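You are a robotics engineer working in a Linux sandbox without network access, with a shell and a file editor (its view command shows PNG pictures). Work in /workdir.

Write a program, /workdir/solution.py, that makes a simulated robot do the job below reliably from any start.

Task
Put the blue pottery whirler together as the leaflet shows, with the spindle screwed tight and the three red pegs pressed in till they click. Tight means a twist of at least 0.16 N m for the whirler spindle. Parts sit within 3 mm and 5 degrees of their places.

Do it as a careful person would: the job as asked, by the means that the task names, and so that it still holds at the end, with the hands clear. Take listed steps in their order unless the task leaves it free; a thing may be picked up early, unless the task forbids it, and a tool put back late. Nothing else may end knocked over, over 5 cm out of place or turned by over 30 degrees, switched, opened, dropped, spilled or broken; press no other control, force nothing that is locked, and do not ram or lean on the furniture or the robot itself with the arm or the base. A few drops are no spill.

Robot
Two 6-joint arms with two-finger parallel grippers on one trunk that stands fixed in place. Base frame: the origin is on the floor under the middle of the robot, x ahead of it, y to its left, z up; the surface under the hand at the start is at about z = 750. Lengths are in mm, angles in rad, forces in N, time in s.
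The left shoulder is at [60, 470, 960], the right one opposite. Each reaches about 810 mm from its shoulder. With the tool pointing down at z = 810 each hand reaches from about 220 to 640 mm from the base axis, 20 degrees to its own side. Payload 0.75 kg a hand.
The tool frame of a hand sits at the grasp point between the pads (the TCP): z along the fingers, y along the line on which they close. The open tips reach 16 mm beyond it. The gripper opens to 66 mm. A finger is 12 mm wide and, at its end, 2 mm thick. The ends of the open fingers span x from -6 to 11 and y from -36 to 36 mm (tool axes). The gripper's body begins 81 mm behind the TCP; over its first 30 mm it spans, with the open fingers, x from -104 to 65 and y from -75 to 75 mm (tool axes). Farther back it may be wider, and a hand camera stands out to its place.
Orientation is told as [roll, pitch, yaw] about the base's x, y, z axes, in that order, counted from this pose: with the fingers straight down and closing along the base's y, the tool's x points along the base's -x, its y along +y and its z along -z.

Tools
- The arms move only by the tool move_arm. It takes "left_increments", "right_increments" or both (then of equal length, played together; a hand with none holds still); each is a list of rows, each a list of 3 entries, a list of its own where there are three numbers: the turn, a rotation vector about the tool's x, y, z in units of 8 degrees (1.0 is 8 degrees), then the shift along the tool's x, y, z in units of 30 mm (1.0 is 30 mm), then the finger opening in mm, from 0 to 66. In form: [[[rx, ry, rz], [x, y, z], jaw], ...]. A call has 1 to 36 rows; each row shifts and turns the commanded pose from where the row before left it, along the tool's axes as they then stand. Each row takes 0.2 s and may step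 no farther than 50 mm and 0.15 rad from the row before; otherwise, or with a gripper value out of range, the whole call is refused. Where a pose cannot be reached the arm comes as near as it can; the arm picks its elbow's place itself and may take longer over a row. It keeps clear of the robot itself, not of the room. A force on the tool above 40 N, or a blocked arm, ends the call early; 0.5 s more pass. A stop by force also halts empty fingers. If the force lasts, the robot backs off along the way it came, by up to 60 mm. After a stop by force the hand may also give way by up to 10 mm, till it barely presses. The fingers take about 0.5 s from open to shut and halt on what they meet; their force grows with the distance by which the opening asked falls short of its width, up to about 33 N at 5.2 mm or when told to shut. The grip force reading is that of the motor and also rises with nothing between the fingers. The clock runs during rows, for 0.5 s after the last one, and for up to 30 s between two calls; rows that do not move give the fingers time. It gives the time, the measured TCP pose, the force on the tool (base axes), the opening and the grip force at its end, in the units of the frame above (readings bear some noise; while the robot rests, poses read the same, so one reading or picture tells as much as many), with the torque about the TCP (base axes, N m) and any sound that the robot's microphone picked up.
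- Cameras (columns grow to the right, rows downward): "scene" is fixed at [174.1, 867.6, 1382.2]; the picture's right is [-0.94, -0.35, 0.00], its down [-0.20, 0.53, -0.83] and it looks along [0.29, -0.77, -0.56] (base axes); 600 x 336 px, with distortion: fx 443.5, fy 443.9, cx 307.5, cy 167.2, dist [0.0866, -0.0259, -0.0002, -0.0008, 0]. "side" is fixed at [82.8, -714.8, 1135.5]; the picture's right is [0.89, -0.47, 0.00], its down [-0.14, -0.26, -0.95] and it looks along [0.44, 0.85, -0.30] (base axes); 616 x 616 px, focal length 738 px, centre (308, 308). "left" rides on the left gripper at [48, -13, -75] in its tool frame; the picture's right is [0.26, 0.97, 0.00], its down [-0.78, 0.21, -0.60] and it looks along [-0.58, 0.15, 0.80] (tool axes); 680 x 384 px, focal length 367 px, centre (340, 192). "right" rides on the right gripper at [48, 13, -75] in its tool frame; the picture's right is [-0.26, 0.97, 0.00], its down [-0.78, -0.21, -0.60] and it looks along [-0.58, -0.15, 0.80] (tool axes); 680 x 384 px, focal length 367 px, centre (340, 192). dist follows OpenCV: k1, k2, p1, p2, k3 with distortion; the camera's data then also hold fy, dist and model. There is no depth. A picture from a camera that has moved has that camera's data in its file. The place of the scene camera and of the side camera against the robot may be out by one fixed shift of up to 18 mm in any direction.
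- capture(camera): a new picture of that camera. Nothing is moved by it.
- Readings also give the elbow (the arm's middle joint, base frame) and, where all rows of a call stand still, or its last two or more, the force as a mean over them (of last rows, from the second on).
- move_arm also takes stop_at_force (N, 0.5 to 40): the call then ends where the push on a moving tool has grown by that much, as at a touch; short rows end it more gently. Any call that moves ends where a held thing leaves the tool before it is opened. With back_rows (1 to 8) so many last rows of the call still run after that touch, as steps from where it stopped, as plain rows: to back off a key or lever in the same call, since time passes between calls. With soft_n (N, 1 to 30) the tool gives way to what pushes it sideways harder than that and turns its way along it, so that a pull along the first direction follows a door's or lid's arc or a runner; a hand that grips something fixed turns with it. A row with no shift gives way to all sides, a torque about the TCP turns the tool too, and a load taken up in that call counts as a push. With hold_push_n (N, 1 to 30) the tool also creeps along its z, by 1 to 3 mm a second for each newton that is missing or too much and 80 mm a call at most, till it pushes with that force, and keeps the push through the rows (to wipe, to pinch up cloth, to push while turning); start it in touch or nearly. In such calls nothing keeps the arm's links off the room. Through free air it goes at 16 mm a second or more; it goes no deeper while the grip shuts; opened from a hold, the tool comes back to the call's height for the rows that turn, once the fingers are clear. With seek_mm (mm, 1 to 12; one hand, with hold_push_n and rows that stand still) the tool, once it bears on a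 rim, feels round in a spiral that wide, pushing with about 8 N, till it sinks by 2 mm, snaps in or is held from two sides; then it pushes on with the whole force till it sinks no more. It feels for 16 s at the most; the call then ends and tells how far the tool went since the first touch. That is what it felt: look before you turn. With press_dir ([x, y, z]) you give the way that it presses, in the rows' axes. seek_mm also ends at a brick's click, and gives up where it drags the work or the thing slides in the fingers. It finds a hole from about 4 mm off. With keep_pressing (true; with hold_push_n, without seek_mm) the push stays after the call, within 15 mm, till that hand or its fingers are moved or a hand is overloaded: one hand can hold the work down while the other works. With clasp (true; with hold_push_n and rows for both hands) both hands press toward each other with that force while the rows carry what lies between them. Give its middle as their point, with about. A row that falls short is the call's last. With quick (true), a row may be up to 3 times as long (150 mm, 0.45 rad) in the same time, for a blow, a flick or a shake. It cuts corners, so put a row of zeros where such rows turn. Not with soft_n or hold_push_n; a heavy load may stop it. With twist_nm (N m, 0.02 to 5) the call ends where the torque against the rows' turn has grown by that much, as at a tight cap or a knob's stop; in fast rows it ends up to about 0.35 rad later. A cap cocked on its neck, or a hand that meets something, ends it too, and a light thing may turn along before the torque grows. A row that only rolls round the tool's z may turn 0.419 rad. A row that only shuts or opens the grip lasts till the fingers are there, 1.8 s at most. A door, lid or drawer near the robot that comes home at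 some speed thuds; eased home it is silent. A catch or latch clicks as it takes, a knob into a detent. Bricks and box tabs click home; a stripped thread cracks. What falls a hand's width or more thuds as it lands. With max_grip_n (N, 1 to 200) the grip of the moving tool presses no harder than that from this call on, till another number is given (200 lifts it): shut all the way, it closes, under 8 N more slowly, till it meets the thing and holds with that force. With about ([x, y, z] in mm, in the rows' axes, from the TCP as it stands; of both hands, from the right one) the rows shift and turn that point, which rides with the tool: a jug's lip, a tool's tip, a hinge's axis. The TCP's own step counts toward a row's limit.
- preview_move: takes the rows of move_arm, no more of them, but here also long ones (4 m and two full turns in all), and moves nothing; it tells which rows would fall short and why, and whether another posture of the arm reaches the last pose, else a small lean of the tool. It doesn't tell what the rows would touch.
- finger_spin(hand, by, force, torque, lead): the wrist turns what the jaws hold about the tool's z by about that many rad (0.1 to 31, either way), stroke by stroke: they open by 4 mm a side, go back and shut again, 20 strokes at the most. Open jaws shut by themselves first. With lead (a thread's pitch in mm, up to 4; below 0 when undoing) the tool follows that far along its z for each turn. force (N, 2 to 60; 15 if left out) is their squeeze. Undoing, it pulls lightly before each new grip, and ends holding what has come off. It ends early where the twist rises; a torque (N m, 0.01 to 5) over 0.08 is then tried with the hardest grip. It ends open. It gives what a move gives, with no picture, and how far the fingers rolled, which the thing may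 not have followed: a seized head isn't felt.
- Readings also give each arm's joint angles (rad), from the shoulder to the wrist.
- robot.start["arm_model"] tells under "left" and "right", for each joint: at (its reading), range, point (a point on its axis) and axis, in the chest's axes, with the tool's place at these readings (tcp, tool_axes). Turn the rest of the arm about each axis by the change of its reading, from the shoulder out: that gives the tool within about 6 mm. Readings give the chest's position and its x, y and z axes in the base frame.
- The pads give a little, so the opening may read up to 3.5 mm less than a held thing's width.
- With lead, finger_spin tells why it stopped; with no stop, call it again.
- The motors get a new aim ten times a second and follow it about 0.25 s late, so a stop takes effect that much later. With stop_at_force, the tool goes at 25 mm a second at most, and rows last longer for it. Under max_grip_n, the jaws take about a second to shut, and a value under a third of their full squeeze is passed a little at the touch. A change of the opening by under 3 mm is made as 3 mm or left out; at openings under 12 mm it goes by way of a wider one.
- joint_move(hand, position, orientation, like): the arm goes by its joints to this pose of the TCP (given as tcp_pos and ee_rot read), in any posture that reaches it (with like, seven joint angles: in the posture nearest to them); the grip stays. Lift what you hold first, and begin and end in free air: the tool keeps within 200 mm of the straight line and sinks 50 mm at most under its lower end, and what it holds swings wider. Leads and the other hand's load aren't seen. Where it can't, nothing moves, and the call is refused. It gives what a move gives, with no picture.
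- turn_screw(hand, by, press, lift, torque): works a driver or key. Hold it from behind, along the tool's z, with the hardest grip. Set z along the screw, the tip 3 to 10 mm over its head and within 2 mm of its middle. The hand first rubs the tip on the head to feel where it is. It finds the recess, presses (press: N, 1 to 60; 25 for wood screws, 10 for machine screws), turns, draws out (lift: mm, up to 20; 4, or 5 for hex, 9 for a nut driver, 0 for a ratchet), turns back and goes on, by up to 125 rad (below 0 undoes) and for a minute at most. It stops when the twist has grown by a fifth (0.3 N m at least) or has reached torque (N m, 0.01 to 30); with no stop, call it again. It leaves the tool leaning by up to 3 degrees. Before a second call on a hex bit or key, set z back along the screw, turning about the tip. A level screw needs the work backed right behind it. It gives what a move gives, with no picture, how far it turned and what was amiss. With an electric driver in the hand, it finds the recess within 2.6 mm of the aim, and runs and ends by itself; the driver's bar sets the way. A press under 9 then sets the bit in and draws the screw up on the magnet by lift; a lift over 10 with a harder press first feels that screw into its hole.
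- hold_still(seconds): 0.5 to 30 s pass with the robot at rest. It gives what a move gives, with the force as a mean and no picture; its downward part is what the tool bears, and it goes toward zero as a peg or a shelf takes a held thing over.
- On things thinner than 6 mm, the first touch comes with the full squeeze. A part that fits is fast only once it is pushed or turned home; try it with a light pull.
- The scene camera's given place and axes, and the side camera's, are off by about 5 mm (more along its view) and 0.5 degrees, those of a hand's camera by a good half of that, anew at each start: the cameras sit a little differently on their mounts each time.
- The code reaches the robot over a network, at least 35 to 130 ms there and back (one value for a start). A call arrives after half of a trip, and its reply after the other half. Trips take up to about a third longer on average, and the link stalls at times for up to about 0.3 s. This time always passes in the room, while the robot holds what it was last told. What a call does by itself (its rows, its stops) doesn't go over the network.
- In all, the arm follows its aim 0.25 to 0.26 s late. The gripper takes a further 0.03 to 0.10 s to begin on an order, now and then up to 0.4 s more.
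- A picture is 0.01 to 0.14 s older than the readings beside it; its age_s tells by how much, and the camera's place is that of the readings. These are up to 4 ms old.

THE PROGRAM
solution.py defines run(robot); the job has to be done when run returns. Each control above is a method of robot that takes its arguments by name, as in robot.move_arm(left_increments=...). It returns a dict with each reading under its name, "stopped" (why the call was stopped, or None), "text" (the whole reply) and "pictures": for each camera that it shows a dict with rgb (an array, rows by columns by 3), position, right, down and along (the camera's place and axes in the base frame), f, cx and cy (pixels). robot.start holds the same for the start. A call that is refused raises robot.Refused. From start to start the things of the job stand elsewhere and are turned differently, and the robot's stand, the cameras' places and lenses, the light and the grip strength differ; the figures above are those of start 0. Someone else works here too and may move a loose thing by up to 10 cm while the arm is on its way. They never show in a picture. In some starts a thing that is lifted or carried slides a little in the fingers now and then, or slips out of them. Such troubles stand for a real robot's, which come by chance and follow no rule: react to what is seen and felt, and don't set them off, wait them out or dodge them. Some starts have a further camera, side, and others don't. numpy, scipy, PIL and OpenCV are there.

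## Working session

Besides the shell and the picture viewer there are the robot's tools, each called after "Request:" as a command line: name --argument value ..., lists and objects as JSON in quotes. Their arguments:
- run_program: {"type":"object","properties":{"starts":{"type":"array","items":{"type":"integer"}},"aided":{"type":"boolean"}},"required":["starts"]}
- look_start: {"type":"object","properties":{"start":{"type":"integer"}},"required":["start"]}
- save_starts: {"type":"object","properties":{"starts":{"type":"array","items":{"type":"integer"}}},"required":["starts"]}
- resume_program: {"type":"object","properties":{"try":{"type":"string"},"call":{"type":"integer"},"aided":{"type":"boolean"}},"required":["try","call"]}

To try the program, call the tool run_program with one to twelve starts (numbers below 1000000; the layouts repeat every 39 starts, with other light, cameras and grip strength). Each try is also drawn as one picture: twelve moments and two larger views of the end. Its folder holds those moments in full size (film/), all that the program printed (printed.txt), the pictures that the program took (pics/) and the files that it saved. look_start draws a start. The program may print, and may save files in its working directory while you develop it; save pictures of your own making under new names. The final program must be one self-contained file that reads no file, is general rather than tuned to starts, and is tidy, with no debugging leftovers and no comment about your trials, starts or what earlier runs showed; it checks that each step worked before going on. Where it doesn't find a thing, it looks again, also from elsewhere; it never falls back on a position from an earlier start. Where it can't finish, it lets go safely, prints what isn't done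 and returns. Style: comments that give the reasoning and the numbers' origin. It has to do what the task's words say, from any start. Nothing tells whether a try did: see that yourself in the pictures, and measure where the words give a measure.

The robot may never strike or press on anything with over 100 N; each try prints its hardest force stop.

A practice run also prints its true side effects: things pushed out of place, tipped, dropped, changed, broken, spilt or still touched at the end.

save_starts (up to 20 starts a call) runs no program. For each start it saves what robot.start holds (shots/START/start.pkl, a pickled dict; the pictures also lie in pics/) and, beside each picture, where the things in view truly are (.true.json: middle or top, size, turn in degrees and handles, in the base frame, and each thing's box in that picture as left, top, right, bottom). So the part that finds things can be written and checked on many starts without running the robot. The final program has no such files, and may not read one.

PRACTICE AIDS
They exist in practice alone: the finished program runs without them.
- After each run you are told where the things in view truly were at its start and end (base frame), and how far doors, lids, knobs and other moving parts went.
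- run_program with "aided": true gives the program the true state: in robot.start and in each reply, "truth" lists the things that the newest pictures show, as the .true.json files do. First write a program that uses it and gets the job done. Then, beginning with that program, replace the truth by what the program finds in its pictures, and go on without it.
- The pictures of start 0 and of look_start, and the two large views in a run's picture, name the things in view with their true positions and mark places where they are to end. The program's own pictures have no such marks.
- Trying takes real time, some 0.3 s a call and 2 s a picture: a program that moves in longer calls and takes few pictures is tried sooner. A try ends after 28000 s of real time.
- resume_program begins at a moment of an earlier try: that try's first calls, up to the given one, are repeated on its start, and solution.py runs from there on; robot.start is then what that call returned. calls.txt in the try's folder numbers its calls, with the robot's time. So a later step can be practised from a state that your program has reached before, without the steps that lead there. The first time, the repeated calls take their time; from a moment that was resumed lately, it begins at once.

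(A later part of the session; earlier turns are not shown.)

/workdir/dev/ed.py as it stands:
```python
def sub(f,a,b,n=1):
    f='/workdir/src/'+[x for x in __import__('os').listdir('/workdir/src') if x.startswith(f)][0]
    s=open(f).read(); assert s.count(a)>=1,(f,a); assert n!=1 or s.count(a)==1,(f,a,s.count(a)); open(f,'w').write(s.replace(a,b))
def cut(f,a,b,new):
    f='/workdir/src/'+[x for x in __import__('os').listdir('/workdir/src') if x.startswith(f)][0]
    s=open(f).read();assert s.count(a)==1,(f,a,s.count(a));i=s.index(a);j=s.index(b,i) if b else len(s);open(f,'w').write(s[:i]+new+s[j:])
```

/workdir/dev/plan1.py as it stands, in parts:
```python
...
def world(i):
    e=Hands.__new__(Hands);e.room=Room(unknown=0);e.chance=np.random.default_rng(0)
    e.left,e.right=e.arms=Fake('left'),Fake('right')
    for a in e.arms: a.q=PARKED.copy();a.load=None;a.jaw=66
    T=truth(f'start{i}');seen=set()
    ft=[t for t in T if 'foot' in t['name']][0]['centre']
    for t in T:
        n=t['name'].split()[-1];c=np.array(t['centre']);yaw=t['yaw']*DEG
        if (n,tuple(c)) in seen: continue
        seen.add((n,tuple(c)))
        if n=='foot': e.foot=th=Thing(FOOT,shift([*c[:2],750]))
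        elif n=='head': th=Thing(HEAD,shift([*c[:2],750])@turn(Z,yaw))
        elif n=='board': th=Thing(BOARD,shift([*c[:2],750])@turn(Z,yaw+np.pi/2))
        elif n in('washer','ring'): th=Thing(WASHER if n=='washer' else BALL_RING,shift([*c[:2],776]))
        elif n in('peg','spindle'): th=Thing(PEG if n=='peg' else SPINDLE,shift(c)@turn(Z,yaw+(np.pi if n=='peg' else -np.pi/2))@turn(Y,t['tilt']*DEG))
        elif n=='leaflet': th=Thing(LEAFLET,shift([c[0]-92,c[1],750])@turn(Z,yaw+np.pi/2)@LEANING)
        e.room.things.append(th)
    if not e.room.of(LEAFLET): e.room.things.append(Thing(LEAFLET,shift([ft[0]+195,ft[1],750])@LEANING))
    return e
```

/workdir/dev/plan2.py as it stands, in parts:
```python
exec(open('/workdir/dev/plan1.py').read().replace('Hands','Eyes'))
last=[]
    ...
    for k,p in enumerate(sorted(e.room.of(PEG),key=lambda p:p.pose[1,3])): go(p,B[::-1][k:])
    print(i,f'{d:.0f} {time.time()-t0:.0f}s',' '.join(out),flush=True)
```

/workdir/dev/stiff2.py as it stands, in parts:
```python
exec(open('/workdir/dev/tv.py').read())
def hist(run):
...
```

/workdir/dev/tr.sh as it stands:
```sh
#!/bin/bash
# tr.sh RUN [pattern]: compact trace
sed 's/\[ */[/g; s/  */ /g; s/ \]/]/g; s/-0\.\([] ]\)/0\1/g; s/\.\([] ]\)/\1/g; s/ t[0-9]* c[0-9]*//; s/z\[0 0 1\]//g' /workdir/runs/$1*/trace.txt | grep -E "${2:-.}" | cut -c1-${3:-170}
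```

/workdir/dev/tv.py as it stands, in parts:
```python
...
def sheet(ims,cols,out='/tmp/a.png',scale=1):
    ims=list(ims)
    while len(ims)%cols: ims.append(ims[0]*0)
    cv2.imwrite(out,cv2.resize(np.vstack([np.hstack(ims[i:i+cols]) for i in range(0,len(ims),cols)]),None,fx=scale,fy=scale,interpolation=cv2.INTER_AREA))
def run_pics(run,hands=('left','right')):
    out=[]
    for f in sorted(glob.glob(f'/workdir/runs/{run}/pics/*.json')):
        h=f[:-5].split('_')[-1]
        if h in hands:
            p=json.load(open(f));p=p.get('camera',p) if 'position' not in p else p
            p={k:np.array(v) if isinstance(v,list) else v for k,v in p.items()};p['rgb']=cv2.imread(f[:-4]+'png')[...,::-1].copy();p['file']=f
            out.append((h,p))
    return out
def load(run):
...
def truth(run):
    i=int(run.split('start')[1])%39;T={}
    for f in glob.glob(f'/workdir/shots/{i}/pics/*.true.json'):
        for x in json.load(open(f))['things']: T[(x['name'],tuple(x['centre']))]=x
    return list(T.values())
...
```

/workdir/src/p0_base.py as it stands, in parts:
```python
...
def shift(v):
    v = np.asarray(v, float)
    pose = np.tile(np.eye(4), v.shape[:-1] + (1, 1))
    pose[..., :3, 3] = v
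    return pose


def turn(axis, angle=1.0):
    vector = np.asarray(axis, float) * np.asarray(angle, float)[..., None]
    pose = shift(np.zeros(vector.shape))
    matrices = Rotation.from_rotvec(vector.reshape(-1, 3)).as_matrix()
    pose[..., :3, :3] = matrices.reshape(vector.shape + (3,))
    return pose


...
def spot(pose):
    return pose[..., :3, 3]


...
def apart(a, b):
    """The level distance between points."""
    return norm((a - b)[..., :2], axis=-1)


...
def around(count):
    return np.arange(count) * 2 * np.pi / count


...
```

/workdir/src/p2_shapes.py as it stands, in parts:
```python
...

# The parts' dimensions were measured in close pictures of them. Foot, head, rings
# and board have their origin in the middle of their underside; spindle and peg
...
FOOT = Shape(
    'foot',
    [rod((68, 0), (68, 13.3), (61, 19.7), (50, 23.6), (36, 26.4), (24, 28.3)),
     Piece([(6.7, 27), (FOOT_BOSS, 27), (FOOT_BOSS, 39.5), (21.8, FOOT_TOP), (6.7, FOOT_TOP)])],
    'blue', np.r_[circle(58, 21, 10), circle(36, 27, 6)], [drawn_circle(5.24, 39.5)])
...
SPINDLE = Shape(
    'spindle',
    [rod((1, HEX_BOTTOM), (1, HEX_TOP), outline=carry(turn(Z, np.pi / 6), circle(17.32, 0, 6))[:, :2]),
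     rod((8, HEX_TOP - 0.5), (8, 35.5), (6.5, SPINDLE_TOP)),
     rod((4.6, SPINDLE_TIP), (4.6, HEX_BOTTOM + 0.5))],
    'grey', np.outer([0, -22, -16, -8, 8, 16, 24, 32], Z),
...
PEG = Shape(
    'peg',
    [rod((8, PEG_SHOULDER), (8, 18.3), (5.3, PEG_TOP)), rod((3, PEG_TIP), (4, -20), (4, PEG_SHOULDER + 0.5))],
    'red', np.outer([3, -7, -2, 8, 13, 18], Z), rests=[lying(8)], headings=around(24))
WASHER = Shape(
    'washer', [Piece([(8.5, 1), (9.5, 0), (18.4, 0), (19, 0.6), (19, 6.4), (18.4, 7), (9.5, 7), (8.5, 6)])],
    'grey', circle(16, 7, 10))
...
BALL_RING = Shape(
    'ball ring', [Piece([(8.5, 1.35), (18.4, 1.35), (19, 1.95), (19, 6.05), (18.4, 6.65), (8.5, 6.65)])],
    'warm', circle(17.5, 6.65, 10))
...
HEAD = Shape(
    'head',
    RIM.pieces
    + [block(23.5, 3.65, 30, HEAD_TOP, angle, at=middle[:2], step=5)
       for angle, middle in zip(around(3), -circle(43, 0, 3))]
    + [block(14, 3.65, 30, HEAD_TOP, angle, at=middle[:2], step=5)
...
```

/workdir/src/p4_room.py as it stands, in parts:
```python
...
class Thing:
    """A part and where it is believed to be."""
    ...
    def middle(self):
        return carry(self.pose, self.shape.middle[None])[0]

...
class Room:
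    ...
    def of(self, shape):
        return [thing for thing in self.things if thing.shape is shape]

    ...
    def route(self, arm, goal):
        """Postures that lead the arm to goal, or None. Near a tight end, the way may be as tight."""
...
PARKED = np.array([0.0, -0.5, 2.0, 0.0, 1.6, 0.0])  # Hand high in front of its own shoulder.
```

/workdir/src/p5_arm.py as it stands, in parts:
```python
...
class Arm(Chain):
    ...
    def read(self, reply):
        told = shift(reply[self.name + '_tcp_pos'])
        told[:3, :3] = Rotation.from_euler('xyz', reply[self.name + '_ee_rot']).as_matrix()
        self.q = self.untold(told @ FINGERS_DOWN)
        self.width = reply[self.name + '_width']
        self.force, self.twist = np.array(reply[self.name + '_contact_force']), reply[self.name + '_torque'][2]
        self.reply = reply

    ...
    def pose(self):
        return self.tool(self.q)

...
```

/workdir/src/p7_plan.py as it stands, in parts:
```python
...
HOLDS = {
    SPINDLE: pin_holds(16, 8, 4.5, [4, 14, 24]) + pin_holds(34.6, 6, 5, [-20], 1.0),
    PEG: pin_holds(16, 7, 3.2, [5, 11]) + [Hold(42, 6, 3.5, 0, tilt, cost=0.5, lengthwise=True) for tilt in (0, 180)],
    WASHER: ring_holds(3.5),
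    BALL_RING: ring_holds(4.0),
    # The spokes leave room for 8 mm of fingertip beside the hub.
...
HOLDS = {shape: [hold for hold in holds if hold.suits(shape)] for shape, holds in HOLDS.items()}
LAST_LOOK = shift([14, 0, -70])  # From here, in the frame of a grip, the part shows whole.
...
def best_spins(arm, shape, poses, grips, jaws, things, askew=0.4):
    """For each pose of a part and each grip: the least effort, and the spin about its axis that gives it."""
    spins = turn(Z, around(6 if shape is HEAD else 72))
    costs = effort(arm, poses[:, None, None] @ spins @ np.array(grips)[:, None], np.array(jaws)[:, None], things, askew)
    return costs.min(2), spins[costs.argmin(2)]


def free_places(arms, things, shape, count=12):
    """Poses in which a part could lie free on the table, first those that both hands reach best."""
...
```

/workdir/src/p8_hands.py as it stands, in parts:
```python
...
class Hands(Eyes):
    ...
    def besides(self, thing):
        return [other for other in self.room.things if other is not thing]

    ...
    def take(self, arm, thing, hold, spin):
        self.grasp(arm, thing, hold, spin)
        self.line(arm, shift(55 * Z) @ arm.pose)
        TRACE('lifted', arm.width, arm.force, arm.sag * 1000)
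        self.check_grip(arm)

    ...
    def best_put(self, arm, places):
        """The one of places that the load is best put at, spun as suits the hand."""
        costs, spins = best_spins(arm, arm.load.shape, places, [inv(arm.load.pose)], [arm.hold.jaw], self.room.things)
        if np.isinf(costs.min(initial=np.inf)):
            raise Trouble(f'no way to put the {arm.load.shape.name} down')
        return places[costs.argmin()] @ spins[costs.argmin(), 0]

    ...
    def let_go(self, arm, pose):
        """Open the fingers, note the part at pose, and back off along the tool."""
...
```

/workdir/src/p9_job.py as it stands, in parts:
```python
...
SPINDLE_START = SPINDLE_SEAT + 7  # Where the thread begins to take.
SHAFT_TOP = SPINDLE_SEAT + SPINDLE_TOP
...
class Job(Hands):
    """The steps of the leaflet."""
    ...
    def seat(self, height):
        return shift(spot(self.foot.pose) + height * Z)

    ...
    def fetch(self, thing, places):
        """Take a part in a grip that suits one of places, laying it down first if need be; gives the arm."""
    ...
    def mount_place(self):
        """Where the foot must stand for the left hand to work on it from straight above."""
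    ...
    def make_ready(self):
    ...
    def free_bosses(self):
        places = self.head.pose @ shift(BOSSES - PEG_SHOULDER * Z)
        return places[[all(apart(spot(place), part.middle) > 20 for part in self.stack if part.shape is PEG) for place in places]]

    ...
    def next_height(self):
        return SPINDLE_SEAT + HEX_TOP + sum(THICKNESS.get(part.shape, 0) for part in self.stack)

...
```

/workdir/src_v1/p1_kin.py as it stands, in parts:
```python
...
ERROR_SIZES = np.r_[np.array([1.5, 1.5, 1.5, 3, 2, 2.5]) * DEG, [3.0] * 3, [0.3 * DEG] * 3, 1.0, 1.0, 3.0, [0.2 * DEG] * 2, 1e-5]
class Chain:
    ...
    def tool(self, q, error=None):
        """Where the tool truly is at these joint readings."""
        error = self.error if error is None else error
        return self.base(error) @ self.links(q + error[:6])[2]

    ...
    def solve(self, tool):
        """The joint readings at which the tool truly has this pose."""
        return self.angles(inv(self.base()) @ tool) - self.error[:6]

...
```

```bash
cd /workdir && cp -r src src_v2
for r in 021_start7 021_start13 021_start24; do echo == $r; dev/tr.sh $r ' (group|inserted|left|press|in boss|trouble|tighten|home|TEXT .*heard|on shaft)' 130 | sed 's/\[[a-z ]*\[[^]]*\] *\(z\[[^]]*\]\)\?/[/' | awk '{printf "%s | ", $0} END {print ""}' | sed 's/#[0-9]* //g' | cut -c1-4500; done
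```

```text
== 021_start7
calib left [ m0.86 v0.99 t0.98] 3.20 | calib left [ m0.90 v1.00 t0.92] 3.20 | calib left [ m0.90 v0.90 t0.98] 3.20 | calib left [ m0.89 v1.00 t0.72] 3.20 | calib left [m0.82 v0.91 t0.98] 3.20 | calib left [ m0.87 v0.89 t0.78] 3.20 | calib left [m0.80 v0.86 t0.82] 3.20 | calib left [m0.87 v0.92 t0.80] 3.20 | plan <spindle [378.27 12.29 763.3] z[-0.99 -0.07 -0.14]> 2.25 left H(w16 jaw32 h4 tilt-55 c0.0) P[0 0 0] None | plan <peg [567.59 39.16 758] z[-0.64 0.77 0]> 6.11 left H(w16 jaw30 h5 tilt-66 c0.0) P[0 0 0] P[341.82 281.51 758]z[0.87 0.5 0 | lower [-0.36 -1.58 8.9] [-2.3 0.2 2.4] 14.50 left | lower [-0.12 -0.54 0.69] [-2.2 -0.9 2.6] 14.50 left | lower [0.04 -0.91 -1.52] [-1.8 2.2 5.2] 14.50 left | plan <peg [341.86 280.6 758] z[0.87 0.5 0]> 2.11 left H(w16 jaw30 h5 tilt-46 c0.0) P[0 0 0] None | plan <peg [583.05 98.72 758] z[0.84 -0.54 0]> 6.07 left H(w16 jaw30 h5 tilt118 c0.0) P[0 0 0] P[341.82 185.51 758]z[-0.5 -0.87 | lower [1.83 -0.4 11] [-3.6 2.7 3] 14.70 left | lower [1.72 -0.32 6.13] [-4.4 2.4 2.1] 14.70 left | lower [0.47 0.12 0.67] [-5.5 2.7 2.5] 14.50 left | lower [1.85 -0.47 -0.63] [-4.8 3.3 3.6] 14.50 left | plan <peg [343.67 185.04 758] z[-0.5 -0.87 0]> 2.15 left H(w16 jaw30 h5 tilt-46 c0.0) P[0 0 0] None | plan <spindle [378.27 12.29 763.3] z[-0.99 -0.07 -0.14]> 2.25 left H(w16 jaw32 h4 tilt-55 c0.0) P[0 0 0] None | group [-0.09 0.17 -0.1 -0.02 0 0] 0.90 0.24 | dip [0.24 -0.12 0.29] [-2.7 6.2 0.8] 15.60 left | dip [0.31 -0.03 0.21] [-5.7 10.2 4.9] 15.40 left | dip [0.44 -0.09 0.22] [-6.3 10.2 6.4] 15.40 left | dip [0.46 -0.05 0.23] [-4.4 3.3 6.3] 15.40 left | inserted 2.00 1.77 | tighten 2.01 -20.00 0.18 | tighten 2.01 -34.16 0.71 | home -1.85 | group [-0.03 0.47 0.9 -0.04 -0.02 0] 0.91 0.10 | inserted 49.00 3.23 | left 45.77 |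 on shaft 58.00 [ m0.47 v0.58 t0.70] | on shaft 58.00 [ m0.61 v1.00 t0.98] | plan <ball ring [419.59 -128.81 776] > 1.64 left H(w38 jaw52 h4 tilt-32 c0.0) P[0 0 0] None | group [0.37 0.84 0.56 0.16 -0.07 0] 0.96 0.43 | dip [-1.62 0.24 40.91] [-1.9 0.3 1.8] 37.00 left | dip [-1.49 0.39 40.01] [-2.1 1.9 3.6] 37.00 left | dip [-1.24 0.33 39.78] [-9.9 6.6 4.5] 37.00 left | dip [-1.02 0.46 39.45] [-6.6 4.1 4.8] 37.00 left | dip [-0.68 0.62 35.49] [3.2 -0.5 2.7] 37.00 left | inserted 42.00 6.51 | lower [-0.77 1.31 28.53] [15.6 -10.7 -3.2] 37.00 left | lower [-0.63 0.58 16.74] [2.7 -1.1 2.6] 37.00 left | lower [-0.75 0.77 5.2] [3.3 -2.4 2] 37.00 left | lower [-0.33 -0.06 2.01] [-9.1 6.9 4] 37.00 left | lower [-0.47 0.14 1.61] [-6 3.3 2.4] 37.00 left | left 1.61 | on shaft 65.00 [ m0.62 v1.00 t0.98] | plan <washer [344.89 -118.53 776] > 0.83 left H(w38 jaw52 h4 tilt24 c0.0) P[0 0 0] None | group [-0.46 0.56 -0.2 0.04 -0.31 0] 0.70 0.40 | dip [-0.07 0.8 33.23] [-1.9 2.2 0.9] 37.00 left | dip [0.25 0.68 31.95] [3.7 -2.6 2.8] 37.00 left | dip [0.35 0.58 31.85] [1.4 -0.8 3.8] 37.00 left | dip [0.59 0.52 29.85] [2.9 -1.8 3.3] 37.00 left | dip [0.26 0.61 28.95] [-0.8 0.9 2.1] 37.00 left | inserted 34.00 5.05 | lower [0.27 0.22 26.04] [4.3 -1.1 3.2] 37.00 left | lower [0.21 0.04 24.24] [-5 4.8 0.8] 37.00 left | lower [0.06 0.1 14.39] [3.6 -0.7 2.5] 37.00 left | lower [0.41 -0.13 3.61] [1.8 -1.7 2.9] 37.00 left | lower [0.39 -0.18 1.4] [2 -1.7 2.6] 37.00 left | left 1.40 | on shaft 73.00 [ m0.61 v1.00 t0.88] | plan <head [466.7 315.13 750] > 0.01 left H(w42 jaw54 h40 tilt-4 c0.0) P[0 0 0] None | group [-0.2 -0.37 0.23 -0.01 0.05 0] 0.75 0.12 | dip [-0.78 0.26 17.47] [-11.2 10.7 -4.8] 41.10 left | inserted 27.00 9.53 | lower [-0.36 -0.53 0.94] [14 -11.9 -5.9] 41.10 left | left 0.94 | on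 shaft 80.00 [ m0.76 v0.58 t0.98] | group [-0.03 -0.31 -0.05 0.18 -0.32 -0.1] 0.77 0.49 | inserted 10.80 4.61 | press 6 [-1.13 -0.4 2.66 -0.44 0.21 -0.08] [-2.5 -4.6 6] 14.30 0 | press 9 [-0.81 -0.81 1.37 -0.16 -0.13 -0.04] [0 3.3 13.4] 14.30 0 | TEXT ['heard: snap'] ['heard'] | press 12 [-0.81 -0.94 -1.94 -0.09 0.17 -0.06] [-2.8 -3.5 13.3] 14.30 1 | in boss [0.33 -0.02 0.19] [ m0.69 v1.00 t0.96] | plan <peg [343.67 185.04 758] z[-0.5 -0.87 0]> 2.17 left H(w16 jaw30 h5 tilt-42 c0.0) P[0 0 0] None | group [0.62 0.43 0.89 -0.25 0.01 0.07] 0.66 0.41 | dip [-0.52 -0.61 10.45] [0.6 -1.5 2.4] 14.50 left | dip [-0.93 -0.13 9.43] [0.5 -1.6 2.8] 14.50 left | dip [-0.5 -0.13 8.12] [3.2 -0.5 3.3] 14.50 left | dip [-0.51 -0.13 7.64] [-0.2 1.1 3.7] 14.50 left | dip [-0.58 -0.25 6.96] [1.4 0.3 5.8] 14.50 left | dip [-0.78 0.12 5.58] [-4.7 2.9 5.3] 14.50 left | inserted 10.80 5.22 | lower [-0.21 0.55 4.88] [-11.3 5.2 2.9] 14.50 
== 021_start13
calib left [ m0.93 v0.91 t0.96] 3.11 | calib left [ m0.94 v1.00 t0.97] 3.12 | calib left [ m0.92 v0.88 t0.98] 3.12 | calib left [m0.94 v1.00 t0.74] 3.12 | calib left [m0.92 v0.83 t0.98] 3.12 | calib left [ m0.89 v0.83 t0.78] 3.12 | calib left [m0.89 v0.95 t0.78] 3.12 | calib left [m0.94 v0.87 t0.79] 3.12 | plan <spindle [310.56 154.95 763.3] z[0.59 -0.79 -0.14]> 2.32 left H(w16 jaw32 h4 tilt66 c0.0) P[0 0 0] None | plan <peg [288.99 45.21 758] z[0.62 0.78 0]> 4.15 left H(w16 jaw44 h5 tilt-46 c1.8) P[0 0 0] None | plan <peg [601.03 62.49 758] z[1 0.03 0]> 7.54 left H(w16 jaw30 h5 tilt-118 c0.0) P[0 0 0] P[507.55 422.41 758]z[0 -1 0] | lower [-3.3 -1.81 4.11] [-4 -1.3 3.3] 14.30 left | lower [-3.29 -1.5 0.39] [-8.5 -1 8.7] 14.30 left | lower [-2.79 -1.68 0.29] [-9.4 -0.6 8.5] 14.30 left | lower [-2.54 -1.64 0.11] [-6.8 0.4 9.5] 14.30 left | lower [-1.89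 -1.81 -0.27] [-9.4 0.9 12.5] 14.30 left | plan <peg [505.66 420.6 758] z[0 -1 0]> 2.16 left H(w16 jaw30 h5 tilt-46 c0.0) P[0 0 0] None | plan <peg [316.73 -9.8 758] z[-0.87 0.5 0]> 2.42 left H(w16 jaw30 h5 tilt-66 c0.0) P[0 0 0] None | plan <spindle [310.56 154.95 763.3] z[0.59 -0.79 -0.14]> 2.32 left H(w16 jaw32 h4 tilt66 c0.0) P[0 0 0] None | group [0 0 0 0 0 0] 0.00 0.00 | dip [0.01 -0.77 1.06] [-6.3 2 0.9] 15.20 left | dip [0.25 -0.77 -0.03] [-8.6 4.2 4.6] 15.20 left | dip [0.23 -0.78 -0.11] [-8.1 4.2 5.5] 15.20 left | dip [0.23 -0.81 -0.14] [-8.5 4.4 6.6] 15.20 left | dip [0.26 -0.81 -0.12] [-8.4 4.4 6.2] 15.20 left | inserted 2.00 2.12 | tighten 1.67 -20.00 0.21 | tighten 1.66 -27.84 0.43 | tighten 1.64 -29.08 0.39 | tighten 1.62 -30.69 0.35 | tighten 1.60 -29.64 0.40 | tighten 1.58 -30.94 0.40 | tighten 1.56 -29.70 0.42 | tighten 1.55 -38.26 0.64 | home -0.92 | plan <washer [399.18 -77.55 776] > 0.76 left H(w38 jaw52 h4 tilt24 c0.0) P[0 0 0] None | group [-0.58 -0.15 -0.4 0.11 0 0] 0.79 0.23 | dip [-1 1.2 47.13] [-1.3 2.5 2.2] 36.70 left | dip [-1.21 1.04 44.1] [2.2 -0.9 3.2] 36.70 left | inserted 49.00 4.90 | lower [-0.24 0.31 41.04] [-2.5 2.2 2.4] 36.70 left | lower [-0.17 0.11 38.28] [-0.2 -0.7 4.1] 36.70 left | lower [-0.73 1.44 25.95] [1.3 -2.2 2.9] 36.70 left | lower [-0.76 0.06 14.07] [-3 2.2 2.1] 36.70 left | lower [-1.29 1.07 1.95] [2 -2 3.5] 36.70 left | left 1.95 | on shaft 58.00 [ m0.49 v1.00 t0.82] | on shaft 58.00 [ m0.65 v1.00 t0.80] | plan <ball ring [473.88 -79.43 776] > 1.49 left H(w38 jaw52 h4 tilt32 c0.0) P[0 0 0] None | group [0.51 0.57 -0.42 0.05 0.01 0] 0.68 0.17 | dip [-0.15 0.35 39.87] [0.3 0 1.7] 36.70 left | dip [-0.38 0.86 36.63] [-0.3 0.2 1.8] 36.70 left | inserted 42.00 5.37 | lower [0.37 0.16 31.55] [-6.2 4.1 0.8] 36.70 left | lower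 [-0.5 0.77 18.37] [3.5 -1.8 2.1] 36.70 left | lower [-0.36 0.89 4.29] [3.3 -1.4 2.9] 36.70 left | lower [0.79 0.15 0.08] [-8.8 6.6 2.5] 36.70 left | left 0.08 | on shaft 65.00 [ m0.62 v1.00 t0.98] | group [0.26 -0.87 -0.26 0.01 0 0] 0.80 0.10 | inserted 34.00 11.03 | left 3.39 | on shaft 73.00 [ m0.80 v1.00 t0.82] | on shaft 73.00 [ m0.51 v1.00 t0.82] | plan <head [442.08 302.1 750] > 0.01 left H(w42 jaw54 h40 tilt-4 c0.0) P[0 0 0] None | group [-0.21 0.02 0.15 -0.01 0.01 0] 0.81 0.16 | dip [-0.87 -0.03 26.42] [-6.1 5.4 -2.8] 41.10 left | dip [-0.85 -0.06 23.63] [-6.4 5.9 -1.9] 41.10 left | dip [-1.01 0 21.52] [-3.2 3.7 -2.6] 41.10 left | inserted 27.00 5.48 | lower [-0.89 0.09 10.89] [13.4 -10.9 -4.6] 41.10 left | lower [-0.36 -0.86 1.06] [4.2 -4 -1.3] 41.10 left | left 1.06 | on shaft 80.00 [ m0.72 v0.63 t0.94] | plan <peg [316.73 -9.8 758] z[-0.87 0.5 0]> 2.42 left H(w16 jaw30 h5 tilt-66 c0.0) P[0 0 0] None | group [0.51 0.59 -0.08 0.15 0.11 -0.12] 0.76 0.21 | dip [-0.43 -0.53 9.97] [0.3 1.2 2.3] 14.30 left | dip [-0.33 -0.53 8.69] [1 0 3.7] 14.30 left | dip [-0.79 -1.55 7.51] [-1.6 0.8 4.8] 14.30 left | dip [-0.81 -1.76 7.14] [1 -0.2 4.4] 14.30 left | dip [-1.51 -2.69 5.72] [1.1 0.7 5.9] 14.30 left | inserted 10.80 5.08 | lower [-1.42 -1.7 3.49] [-7.4 3.2 5.2] 14.30 left | press 6 [-1.77 -1.61 1.92 -0.26 0.09 -0.2] [-6.3 2 9.5] 14.30 0 | press 9 [-1.48 -1.82 1.12 0.03 0.13 -0.05] [-8.2 2.9 13.5] 14.30 0 | TEXT ['heard: snap'] ['heard'] | press 12 [-1.78 -1.69 -2.14 -0.09 -0.19 -0.43] [-3.9 1.5 15.3] 14.30 1 | in boss [0.05 -0.53 -0.06] [ m0.73 v1.00 t0.96] | plan <peg [288.99 45.21 758] z[0.62 0.78 0]> 4.16 left H(w16 jaw44 h5 tilt-46 c1.8) P[0 0 0] None | group [-0.23 0.37 0.32 0.05 0.08 0.02] 0.70 0.40 | dip [-1.01 1.03 8.34] [-7.7 3.5 1.6] 14.30 left | dip [-0.75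 1.6 6.52] [-4.9 0.5 3.8] 14.30 lef
== 021_start24
calib left [ m0.90 v0.87 t0.98] 4.05 | calib left [ m0.89 v0.99 t0.98] 4.05 | calib left [m0.91 v1.00 t0.84] 4.04 | calib left [m0.90 v0.96 t0.94] 4.05 | calib left [m0.83 v0.96 t0.98] 4.05 | calib left [m0.86 v0.87 t0.79] 4.05 | calib left [m0.91 v0.84 t0.82] 4.05 | calib left [m0.88 v0.89 t0.98] 4.05 | plan <spindle [301.8 73.67 763.3] z[0 0.99 -0.14]> 2.37 left H(w16 jaw32 h4 tilt-55 c0.0) P[0 0 0] None | plan <peg [305.23 169.7 758] z[0.95 0.3 0]> 4.56 left H(w16 jaw44 h5 tilt-46 c1.8) P[0 0 0] None | plan <peg [575.09 131.34 757.13] z[0.99 -0.03 -0.13]> 6.15 left H(w16 jaw30 h5 tilt-118 c0.0) P[0 0 0] P[324.52 228.43 758]z[0 | lower [1.28 -1.02 8.62] [-2.6 5.3 2.7] 14.60 left | lower [1.23 -1.13 3.4] [-2.5 4.1 2.4] 14.60 left | lower [1.95 -2.55 -0.07] [0.2 0.3 2.5] 14.60 left | plan <peg [326.47 225.88 758] z[0.5 0.87 0]> 2.20 left H(w16 jaw30 h5 tilt-46 c0.0) P[0 0 0] None | plan <spindle [301.8 73.67 763.3] z[0 0.99 -0.14]> 2.37 left H(w16 jaw32 h4 tilt-55 c0.0) P[0 0 0] None | group [0.9 0.64 0.2 0.02 0.02 0] 0.91 0.25 | dip [0.03 -1.66 2.82] [-0.7 -0.9 1.6] 15.20 left | dip [-1.11 -0.56 -0.01] [-10.4 4.4 2.5] 15.50 left | dip [-1.14 -0.47 0.02] [-9.4 4.2 3.9] 15.50 left | dip [-1.11 -0.53 0] [-10.3 4.5 6.3] 15.50 left | dip [-1.18 -0.58 -0.02] [-10.5 5.6 6.1] 15.80 left | inserted 2.00 2.02 | tighten 1.67 -22.00 -0.02 | tighten 1.66 -28.05 0.35 | tighten 1.64 -29.55 0.33 | tighten 1.61 -26.57 0.38 | tighten 1.60 -33.67 0.41 | tighten 1.59 -38.95 0.42 | tighten 1.56 -36.03 0.45 | tighten 1.54 -35.23 0.46 | tighten 1.52 -36.17 0.48 | tighten 1.51 -39.23 0.40 | tighten 1.48 -36.31 0.45 | tighten 1.48 -46.98 0.69 | home -2.97 | group [-0.42 -0.07 0.21 0.01 -0.05 0] 0.76 0.15 | inserted 49.00 7.11 | left 1.42 | on shaft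 58.00 [ m0.75 v1.00 t0.79] | plan <ball ring [426.61 -96.77 776] > 1.19 left H(w38 jaw52 h4 tilt-24 c0.0) P[0 0 0] None | group [0.52 0.97 0.9 -0.07 0.1 0] 0.90 0.35 | dip [-1.63 0.84 39.83] [-1.2 0.1 3] 36.30 left | dip [-1.62 0.44 37.02] [-1 2.3 3] 36.30 left | inserted 42.00 4.98 | lower [-0.39 -1.09 33.4] [-0.7 0.3 4.4] 36.30 left | lower [-1.62 -0.07 28.24] [1.3 -1.7 2.7] 36.30 left | lower [-1.64 0.05 13.39] [1.1 -1.6 2.5] 36.30 left | lower [-1.47 -0.04 -0.37] [-0.7 -1.3 2.8] 36.30 left | left -0.37 | on shaft 65.00 [ m0.61 v1.00 t0.79] | plan <washer [352.28 -84.62 776] > 0.45 left H(w38 jaw52 h4 tilt16 c0.0) P[0 0 0] None | group [-1.34 0.17 -0.12 0.1 -0.11 0] 0.58 0.41 | dip [-0.6 0.3 32.1] [-1.4 2.4 1.3] 36.90 left | dip [-0.93 0.52 29.38] [0.4 0.2 2.4] 36.90 left | inserted 34.00 4.62 | lower [-0.99 0.77 23.98] [1.5 -2.2 3.6] 36.90 left | lower [-1.08 0.81 10.58] [2.4 -0.9 2.9] 36.90 left | lower [-0.95 0.68 0.06] [2.1 -1.2 3.6] 36.90 left | left 0.06 | on shaft 73.00 [ m0.68 v1.00 t0.86] | plan <head [429.89 318.38 750] > 0.01 left H(w42 jaw54 h40 tilt0 c0.0) P[0 0 0] None | group [-0.21 0.3 0.12 -0.05 0.02 0] 0.80 0.12 | dip [1.06 -0.76 29.61] [-2.8 2.7 -2.4] 40.90 left | dip [0.68 -0.46 26.27] [-6.4 4.4 -4.1] 40.90 left | dip [-0.6 -0.97 23.65] [-10.6 9.3 -3.6] 40.90 left | dip [-1.39 -0.98 21.44] [-8.9 7.8 -5] 40.90 left | inserted 27.00 5.56 | lower [-1.8 -1.78 12.58] [13.7 -13 -4.3] 40.90 left | lower [-1.02 -1.06 0.73] [0.1 -2.4 -3.2] 40.90 left | left 0.73 | on shaft 80.00 [ m0.77 v0.60 t0.98] | group [0.14 -0.44 0.24 0.16 -0.22 -0.1] 0.67 0.37 | inserted 10.80 2.97 | press 6 [0.11 -0.79 3.96 -0.28 -0.6 0.47] [3.2 4.1 1.4] 14.30 0 | press 9 [-0.07 -0.31 1.72 -0.1 0.33 -0.05] [-5.5 -7.7 8.4] 14.30 0 | TEXT ['heard: snap'] ['heard'] | press 12 [0.03 -0.31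 -2.37 -0.26 -0.07 0.13] [-2 -0.4 11.7] 14.30 1 | in boss [0.4 0.02 -1.26] [ m0.94 v1.00 t0.96] | plan <peg [305.23 169.7 758] z[0.95 0.3 0]> 4.46 left H(w16 jaw44 h5 tilt60 c1.8) P[0 0 0] None | trouble the peg does not lie in the fingers as it should attempt:2077 press_in:2009 insert:1711 see_load:1533 | lower [-0.56 0.11 5.09] [-8.9 4.2 1.5] 14.30 left | lower [-0.53 0.2 -2.65] [-2.6 1 1.9] 14.30 left | plan <peg [443.99 288.63 760] z[1 0 0]> 1.99 left H(w16 jaw30 h5 tilt60 c0.0) P[0 0 0] None | trouble the peg is not where it was attempt:2077 press_in:2007 fetch:1696 take:1509 grasp:1487 | plan <peg [433.05 287.97 757.62] z[0.99 0.12 -0.09]> 2.62 left H(w16 jaw30 h5 tilt60 c0.0) P[0 0 0] None | group [-0.45 -0.05 -0.07 -0.19 -0.05 0.09] 0.68 0.44 | dip [0.59 -0.05 10.28] [-10.6 4 1.9] 14.30 left | dip [0.58 0.05 10.18] [-7.4 4.2 4.8] 14.30 left | dip [0.05 0.27 7.66] [-8.6 3.7 5.4] 14.30 left | dip [0.1 0.25 7.58] [-6.4 4.4 
```

View /workdir/runs/021_start24/film.png

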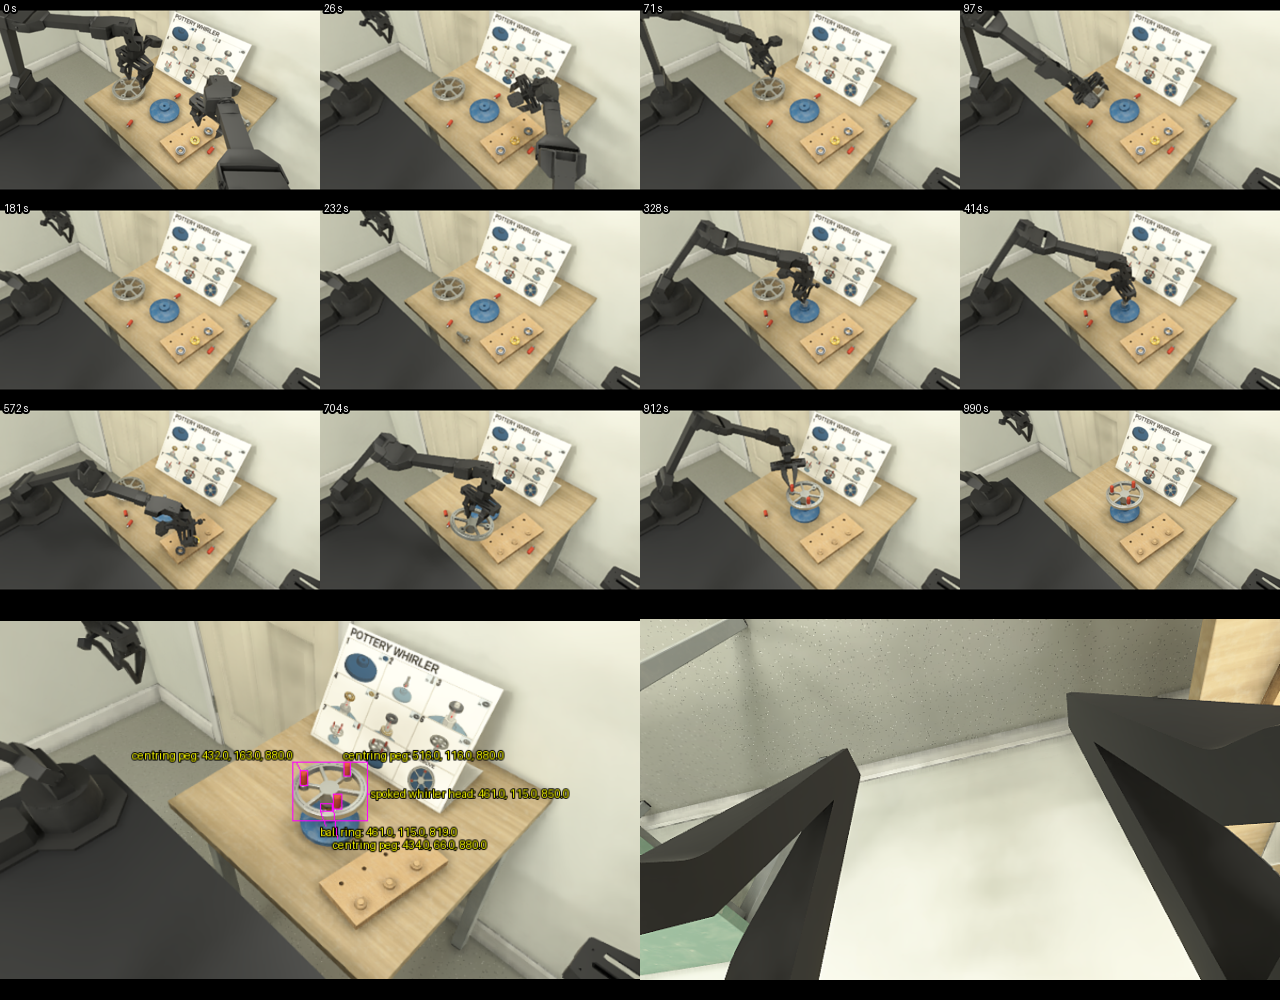

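```bash
cd /workdir && cat > dev/t.sh <<'E'
#!/bin/bash
# t.sh RUN 'tag|tag' [width] [from] [to]
sed 's/\[ */[/g; s/  */ /g; s/ \]/]/g; s/-0\.\([] ]\)/0\1/g; s/\.\([] ]\)/\1/g; s/ t[0-9]* c[0-9]*//; s/z\[0 0 1\]//g; s/\([0-9][0-9][0-9]\)\.[0-9]*/\1/g; s/P\[0 0 0\] //; s/attempt:[0-9]* //; s/; the commanded pose is now the measured one//' /workdir/runs/$1/trace.txt | grep -E "^#[0-9]+ (${2:-.})" | awk -v a=${4:-0} -v b=${5:-99999} '{n=substr($1,2)+0; if(n>=a&&n<=b) print}' | cut -c1-${3:-150}
E
chmod +x dev/t.sh; cat > dev/dry.py <<'E'
# dry run of the job's planning on layouts from truth: dry.py seed layouts...
exec(open('/workdir/dev/plan1.py').read().replace('Hands.__new__(Hands)','Dry.__new__(Dry)'))
out=[];last=[]
TRACE=lambda *a:last.append(a)
class Dry(Job):
    def travel(s,arm,goal):
        for mover,target in ((arm.other,PARKED),(arm,goal)):
            if np.abs(mover.q-target).max()>.001:
                if s.room.route(mover,target) is None: out.append('NOWAY')
                mover.q=target.copy()
    def grasp(s,arm,thing,hold,spin):
        arm.width=66.;s.travel(arm,arm.solve(thing.pose@spin@hold.entry@LAST_LOOK))
        p=[l for l in last if l[0] in('plan','drag')][-1]
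        out.append(f"{thing.shape.name[:2]}{arm.name[0].upper()}{p[2]:.1f}"+(f'(w{hold.thickness:.0f}j{hold.jaw:.0f})' if hold.cost>.45 else ''))
        arm.q=arm.solve(thing.pose@spin@hold.entry);s.room.things.remove(thing)
        arm.load,arm.hold,arm.width=Thing(thing.shape,inv(spin@hold.tool)),hold,hold.thickness;arm.load.part=thing;arm.bare_sag=0
    def line(s,arm,goal,*a,**k): arm.q=arm.solve(goal)
    def lower(s,arm,place,low,*a): arm.q=arm.solve(place@inv(arm.load.pose));return 0
    def lay_down(s,arm,rests): Job.lay_down(s,arm,rests);out[-1]+='>'
    def look_at_whirler(s,*a): pass
    def put(s,arm,places,entry):
        place=s.best_put(arm,places);s.travel(arm,arm.solve(shift((entry+22)*Z)@place@inv(arm.load.pose)));s.lower(arm,place,0)
        s.stack.append(arm.load.part);s.let_go(arm,place)
seed=int(sys.argv[1])
for i in map(int,sys.argv[2:]):
    e=world(i);e.stack=[];e.head=None;e.astray=[];e.left.other,e.right.other=e.right,e.left;e.room.unknown=25;rng=np.random.default_rng(seed*100+i)
    for a in e.arms:
        a.grip=lambda *x:0;a.bend=lambda *x:0;a.force=0;a.sag=0;type(a).pose=property(lambda a:a.tool(a.q))
        if seed: a.error=rng.normal(size=18)*ERROR_SIZES*.7;a.error[12:14]=rng.normal(size=2)*5
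    out=[];t0=time.time();f0=e.foot.middle.copy();r=e.room
    try:
        e.make_ready();out.append(f'[{apart(f0,e.foot.middle):.0f}]')
        sp=r.of(SPINDLE)[0];pl=e.seat(SPINDLE_START)[None];e.put(e.fetch(sp,pl),pl,2)
        W=r.of(WASHER)
        for p in (W[0],r.of(BALL_RING)[0],W[1],r.of(HEAD)[0]):
            h=e.next_height();pl=e.seat(h)[None]@turn(Z,around(18)[:3] if p.shape is HEAD else [0.]);e.put(e.fetch(p,pl),pl,SHAFT_TOP-h)
        e.head=p
        for peg in sorted(r.of(PEG),key=lambda p:p.middle[1]): e.put(e.fetch(peg,e.free_bosses()),e.free_bosses(),11)
    except Trouble as x:
        p=[l for l in last if l[0] in('plan','drag')][-1];out.append(f'FAIL {x} {p[1].middle[:2].round() if p[0]=="plan" else p[1]}')
    print(i,f'{time.time()-t0:.0f}s',' '.join(out),flush=True)
E
(OMP_NUM_THREADS=1 timeout 570 python3 dev/dry.py 0 1 3 6 8 9 27 > /tmp/d1.txt 2>&1 &) ; OMP_NUM_THREADS=1 timeout 570 python3 dev/dry.py 0 21 26 29 32 38 12 > /tmp/d2.txt 2>&1; sleep 5; cat /tmp/d1.txt /tmp/d2.txt
```

```text
1 9s FAIL no way to take the peg [630. -47.]
3 4s FAIL no way to take the spindle [318.   9.]
6 18s peL5.6> FAIL no way to take the peg [ 572. -191.]
8 61s spL4.7> peL4.7> foL0.3 [128] spL2.1 waR0.5 baR0.6 waR0.6 heL0.1 peR3.5 peR3.0 peL2.2
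9 74s spR7.5(w16j32)> peR5.6> foL0.1 [36] spL2.7 waR0.3 baR0.3 waR0.3 heL0.0 peR2.5 peR4.7(w16j44) peL2.5
27 5s FAIL no way to take the spindle [512. -86.]
21 57s foL0.3 [75] spR6.2(w35j61) waR0.4 baR0.3 waR0.4 heL0.0 peR3.1 peR2.4 peR3.3(w16j37)
26 66s peL4.7> foL0.5 [80] spR3.8 waR0.0 baR0.0 waR0.0 heL0.0 peR3.4 peL2.9 peL2.1
29 84s peL4.7> peR6.8(w42j54)> peL7.2(w42j54)> foL0.1 [60] spR3.1 waR0.7 baR0.6 waR0.7 heL0.0 peR2.4 peL2.2 peL2.2
32 126s peL4.7> foL0.7 [140] spR3.8 waR0.1 baR0.1 waR0.1 heL0.0 peR2.1 peR2.2 peL2.2 NOWAY
38 6s FAIL no way to take the spindle [ 602. -193.]
12 58s peR4.9> [0] spR4.9(w35j47) waL1.0 baL1.7 waR1.9 heL0.0 peR2.3 peR2.8 peL2.7
```

```bash
cd /workdir && cat dev/top.py | head -30; OMP_NUM_THREADS=1 python3 dev/top.py 1 3 6 27 38 32
```

```text
# top-view drawing of layouts from truth
exec(open('/workdir/dev/plan1.py').read().replace('Hands','Eyes'))
ims=[]
for i in map(int,sys.argv[1:]):
    e=world(i);im=np.full((520,700,3),255,np.uint8)
    P=lambda p:(int(420-p[1]),int(720-p[0]))
    for t in e.room.things:
        col={'peg':(0,0,255),'spindle':(0,140,0),'foot':(255,0,0)}.get(t.shape.name,(90,90,90))
        for p in carry(t.pose,t.shape.edges[:,0]):
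            if t.shape is not LEAFLET or p[2]<760: cv2.circle(im,P(p),0,col,-1)
    for a in e.arms: cv2.circle(im,P(spot(a.shoulder)),590,(200,200,0),1)
    cv2.putText(im,str(i),(10,30),0,1,(0,0,0),2);cv2.rectangle(im,(0,0),(699,519),(0,0,0))
    ims.append(im)
sheet(ims,3,scale=.75)
```

View /tmp/a.png

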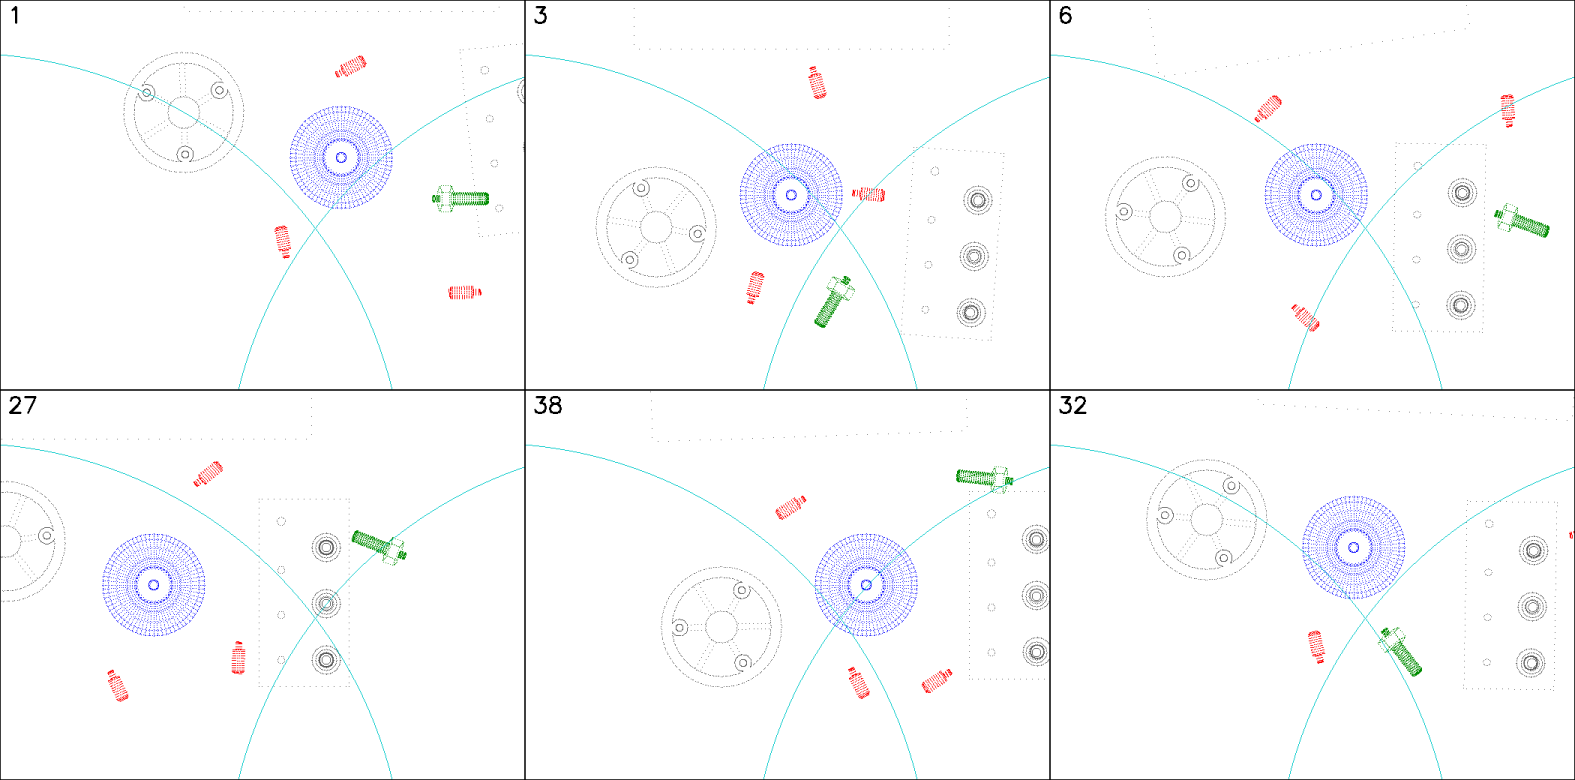

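```bash
cd /workdir && cat > /tmp/t3.py <<'E'
sys_argv=__import__('sys').argv;sys_argv[1:]=['0']
exec(open('/workdir/dev/dry.py').read())
for i,shape,xy in ((3,SPINDLE,(318,9)),(6,PEG,(572,-191)),(27,SPINDLE,(512,-86)),(38,SPINDLE,(602,-193)),(1,PEG,(630,-47))):
    e=world(i);e.stack=[];e.head=None
    th=min(e.room.of(shape),key=lambda t:apart(t.middle,np.r_[xy,0]));now=e.besides(th);place=e.mount_place()
    feet=[Thing(FOOT,p) for p in shift(np.linspace(spot(e.foot.pose),place,4)[1:])]
    holds=np.array(HOLDS[shape]);rests=free_places(e.arms,now+feet,shape)
    print(i,place,spot(th.pose),th.pose[:3,2],'rests',len(rests),spot(rests[::12])[:,:2].round().astype(int).tolist())
    for arm in e.arms:
        (take,),(spins,)=best_spins(arm,shape,th.pose[None],[h.entry for h in holds],[h.jaw for h in holds],now)
        few=np.argsort(take+[h.cost for h in holds])[:8]
        c=best_spins(arm,shape,rests,[h.tool for h in holds[few]],[h.jaw for h in holds[few]],now,.01)[0] if len(rests) else np.zeros((1,8))
        print('  ',arm.name,np.isfinite(take).sum(),take[few],np.isfinite(c).sum(0),c.min(0))
E
OMP_NUM_THREADS=1 python3 /tmp/t3.py
```

```text
3 [396.  57. 750.] [318.   9. 763.] [-0.85  0.51 -0.14] rests 0 []
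   left 117 [0.02 0.02 0.04 0.04 0.21 0.02 0.02 0.04] [1 1 1 1 1 1 1 1] [0. 0. 0. 0. 0. 0. 0. 0.]
   right 155 [0.03 0.03 0.05 0.05 0.03 0.03 0.05 0.31] [1 1 1 1 1 1 1 1] [0. 0. 0. 0. 0. 0. 0. 0.]
6 [396.  49. 750.] [ 572. -191.  758.] [1.   0.07 0.  ] rests 72 [[327, 139], [291, 175], [291, 235], [519, 175], [291, 295], [543, 319]]
   left 0 [inf inf inf inf inf inf inf inf] [11 42 59 68 57 42 25 20] [1.12 0.62 0.24 0.02 0.2  0.47 0.64 0.8 ]
   right 68 [0.26 0.26 0.26 0.3  0.64 0.65 0.66 0.64] [0 0 0 0 2 1 0 2] [ inf  inf  inf  inf 1.05 1.16  inf 1.14]
27 [460. 215. 750.] [512. -86. 763.] [ 0.37  0.92 -0.14] rests 84 [[307, 179], [295, 323], [343, 347], [295, 383], [343, 407], [295, 443], [379, 443]]
   left 0 [inf inf inf inf inf inf inf inf] [77 70 64 42 37 28  0  0] [0.02 0.03 0.16 0.42 0.61 0.78  inf  inf]
   right 101 [0.37 0.2  0.21 0.44 0.61 0.43 0.66 0.47] [0 0 0 0 0 0 0 0] [inf inf inf inf inf inf inf inf]
38 [332.   5. 750.] [ 602. -193.  764.] [ 0.1   0.98 -0.17] rests 60 [[299, 256], [359, 292], [539, 196], [491, 268], [551, 256]]
   left 0 [inf inf inf inf inf inf inf inf] [55 53 42 25 21 17  0  0] [0.01 0.03 0.16 0.44 0.61 0.78  inf  inf]
   right 6 [1.7  1.79 2.48 2.53 1.89 1.95  inf  inf] [0 0 0 0 0 0 0 0] [inf inf inf inf inf inf inf inf]
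1 [382.  37. 750.] [630. -47. 758.] [ 0.47 -0.88  0.  ] rests 120 [[345, -107], [393, -131], [345, 157], [405, 157], [585, 49], [369, 205], [441, 193], [525, -155], [345, -263], [597, -107]]
   left 0 [inf inf inf inf inf inf inf inf] [28 38 44 46 47 44 28 30] [1.12 0.62 0.25 0.02 0.2  0.48 0.65 0.84]
   right 0 [inf inf inf inf inf inf inf inf] [20 36 41 45 42 39 31 24] [1.1  0.63 0.24 0.02 0.2  0.47 0.64 0.82]
```

```bash
cd /workdir && cat > /tmp/t4.py <<'E'
exec(open('/workdir/dev/tv.py').read())
ims=[]
for i in (0,1,3,6,8,27,32,38,12,24,21,29):
    s=pickle.load(open(f'/workdir/shots/{i}/start.pkl','rb'));p=s['pictures']['scene']
    F=np.array([t for t in truth(f'start{i}') if 'foot' in t['name']][0]['centre'])
    u,v=np.meshgrid(np.arange(400),np.arange(300));P=np.stack([F[0]+450-v*2.5,F[1]+450-u*2.5,750+0*u],-1).reshape(-1,3)
    L=(P-p['position'])@np.c_[p['right'],p['down'],p['along']]
    K=np.array([[p['f'],0,p['cx']],[0,p.get('fy',p['f']),p['cy']],[0,0,1]])
    uv=cv2.projectPoints(L,np.zeros(3),np.zeros(3),K,np.array(p.get('dist',[0]*5),float))[0].reshape(300,400,2).astype(np.float32)
    im=cv2.remap(p['rgb'][...,::-1],uv,None,cv2.INTER_LINEAR)
    for k in range(-500,500,100):
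        cv2.line(im,(int((450-k)/2.5),0),(int((450-k)/2.5),299),(255,0,0) if k else (0,0,255),1);cv2.line(im,(0,int((450-k)/2.5)),(399,int((450-k)/2.5)),(255,0,0) if k else (0,0,255),1)
    cv2.putText(im,f'{i} {F[:2]}',(5,20),0,.6,(0,255,255),2);ims.append(im)
sheet(ims,4,scale=.9)
E
OMP_NUM_THREADS=1 python3 /tmp/t4.py
```

```text
(no output)
```

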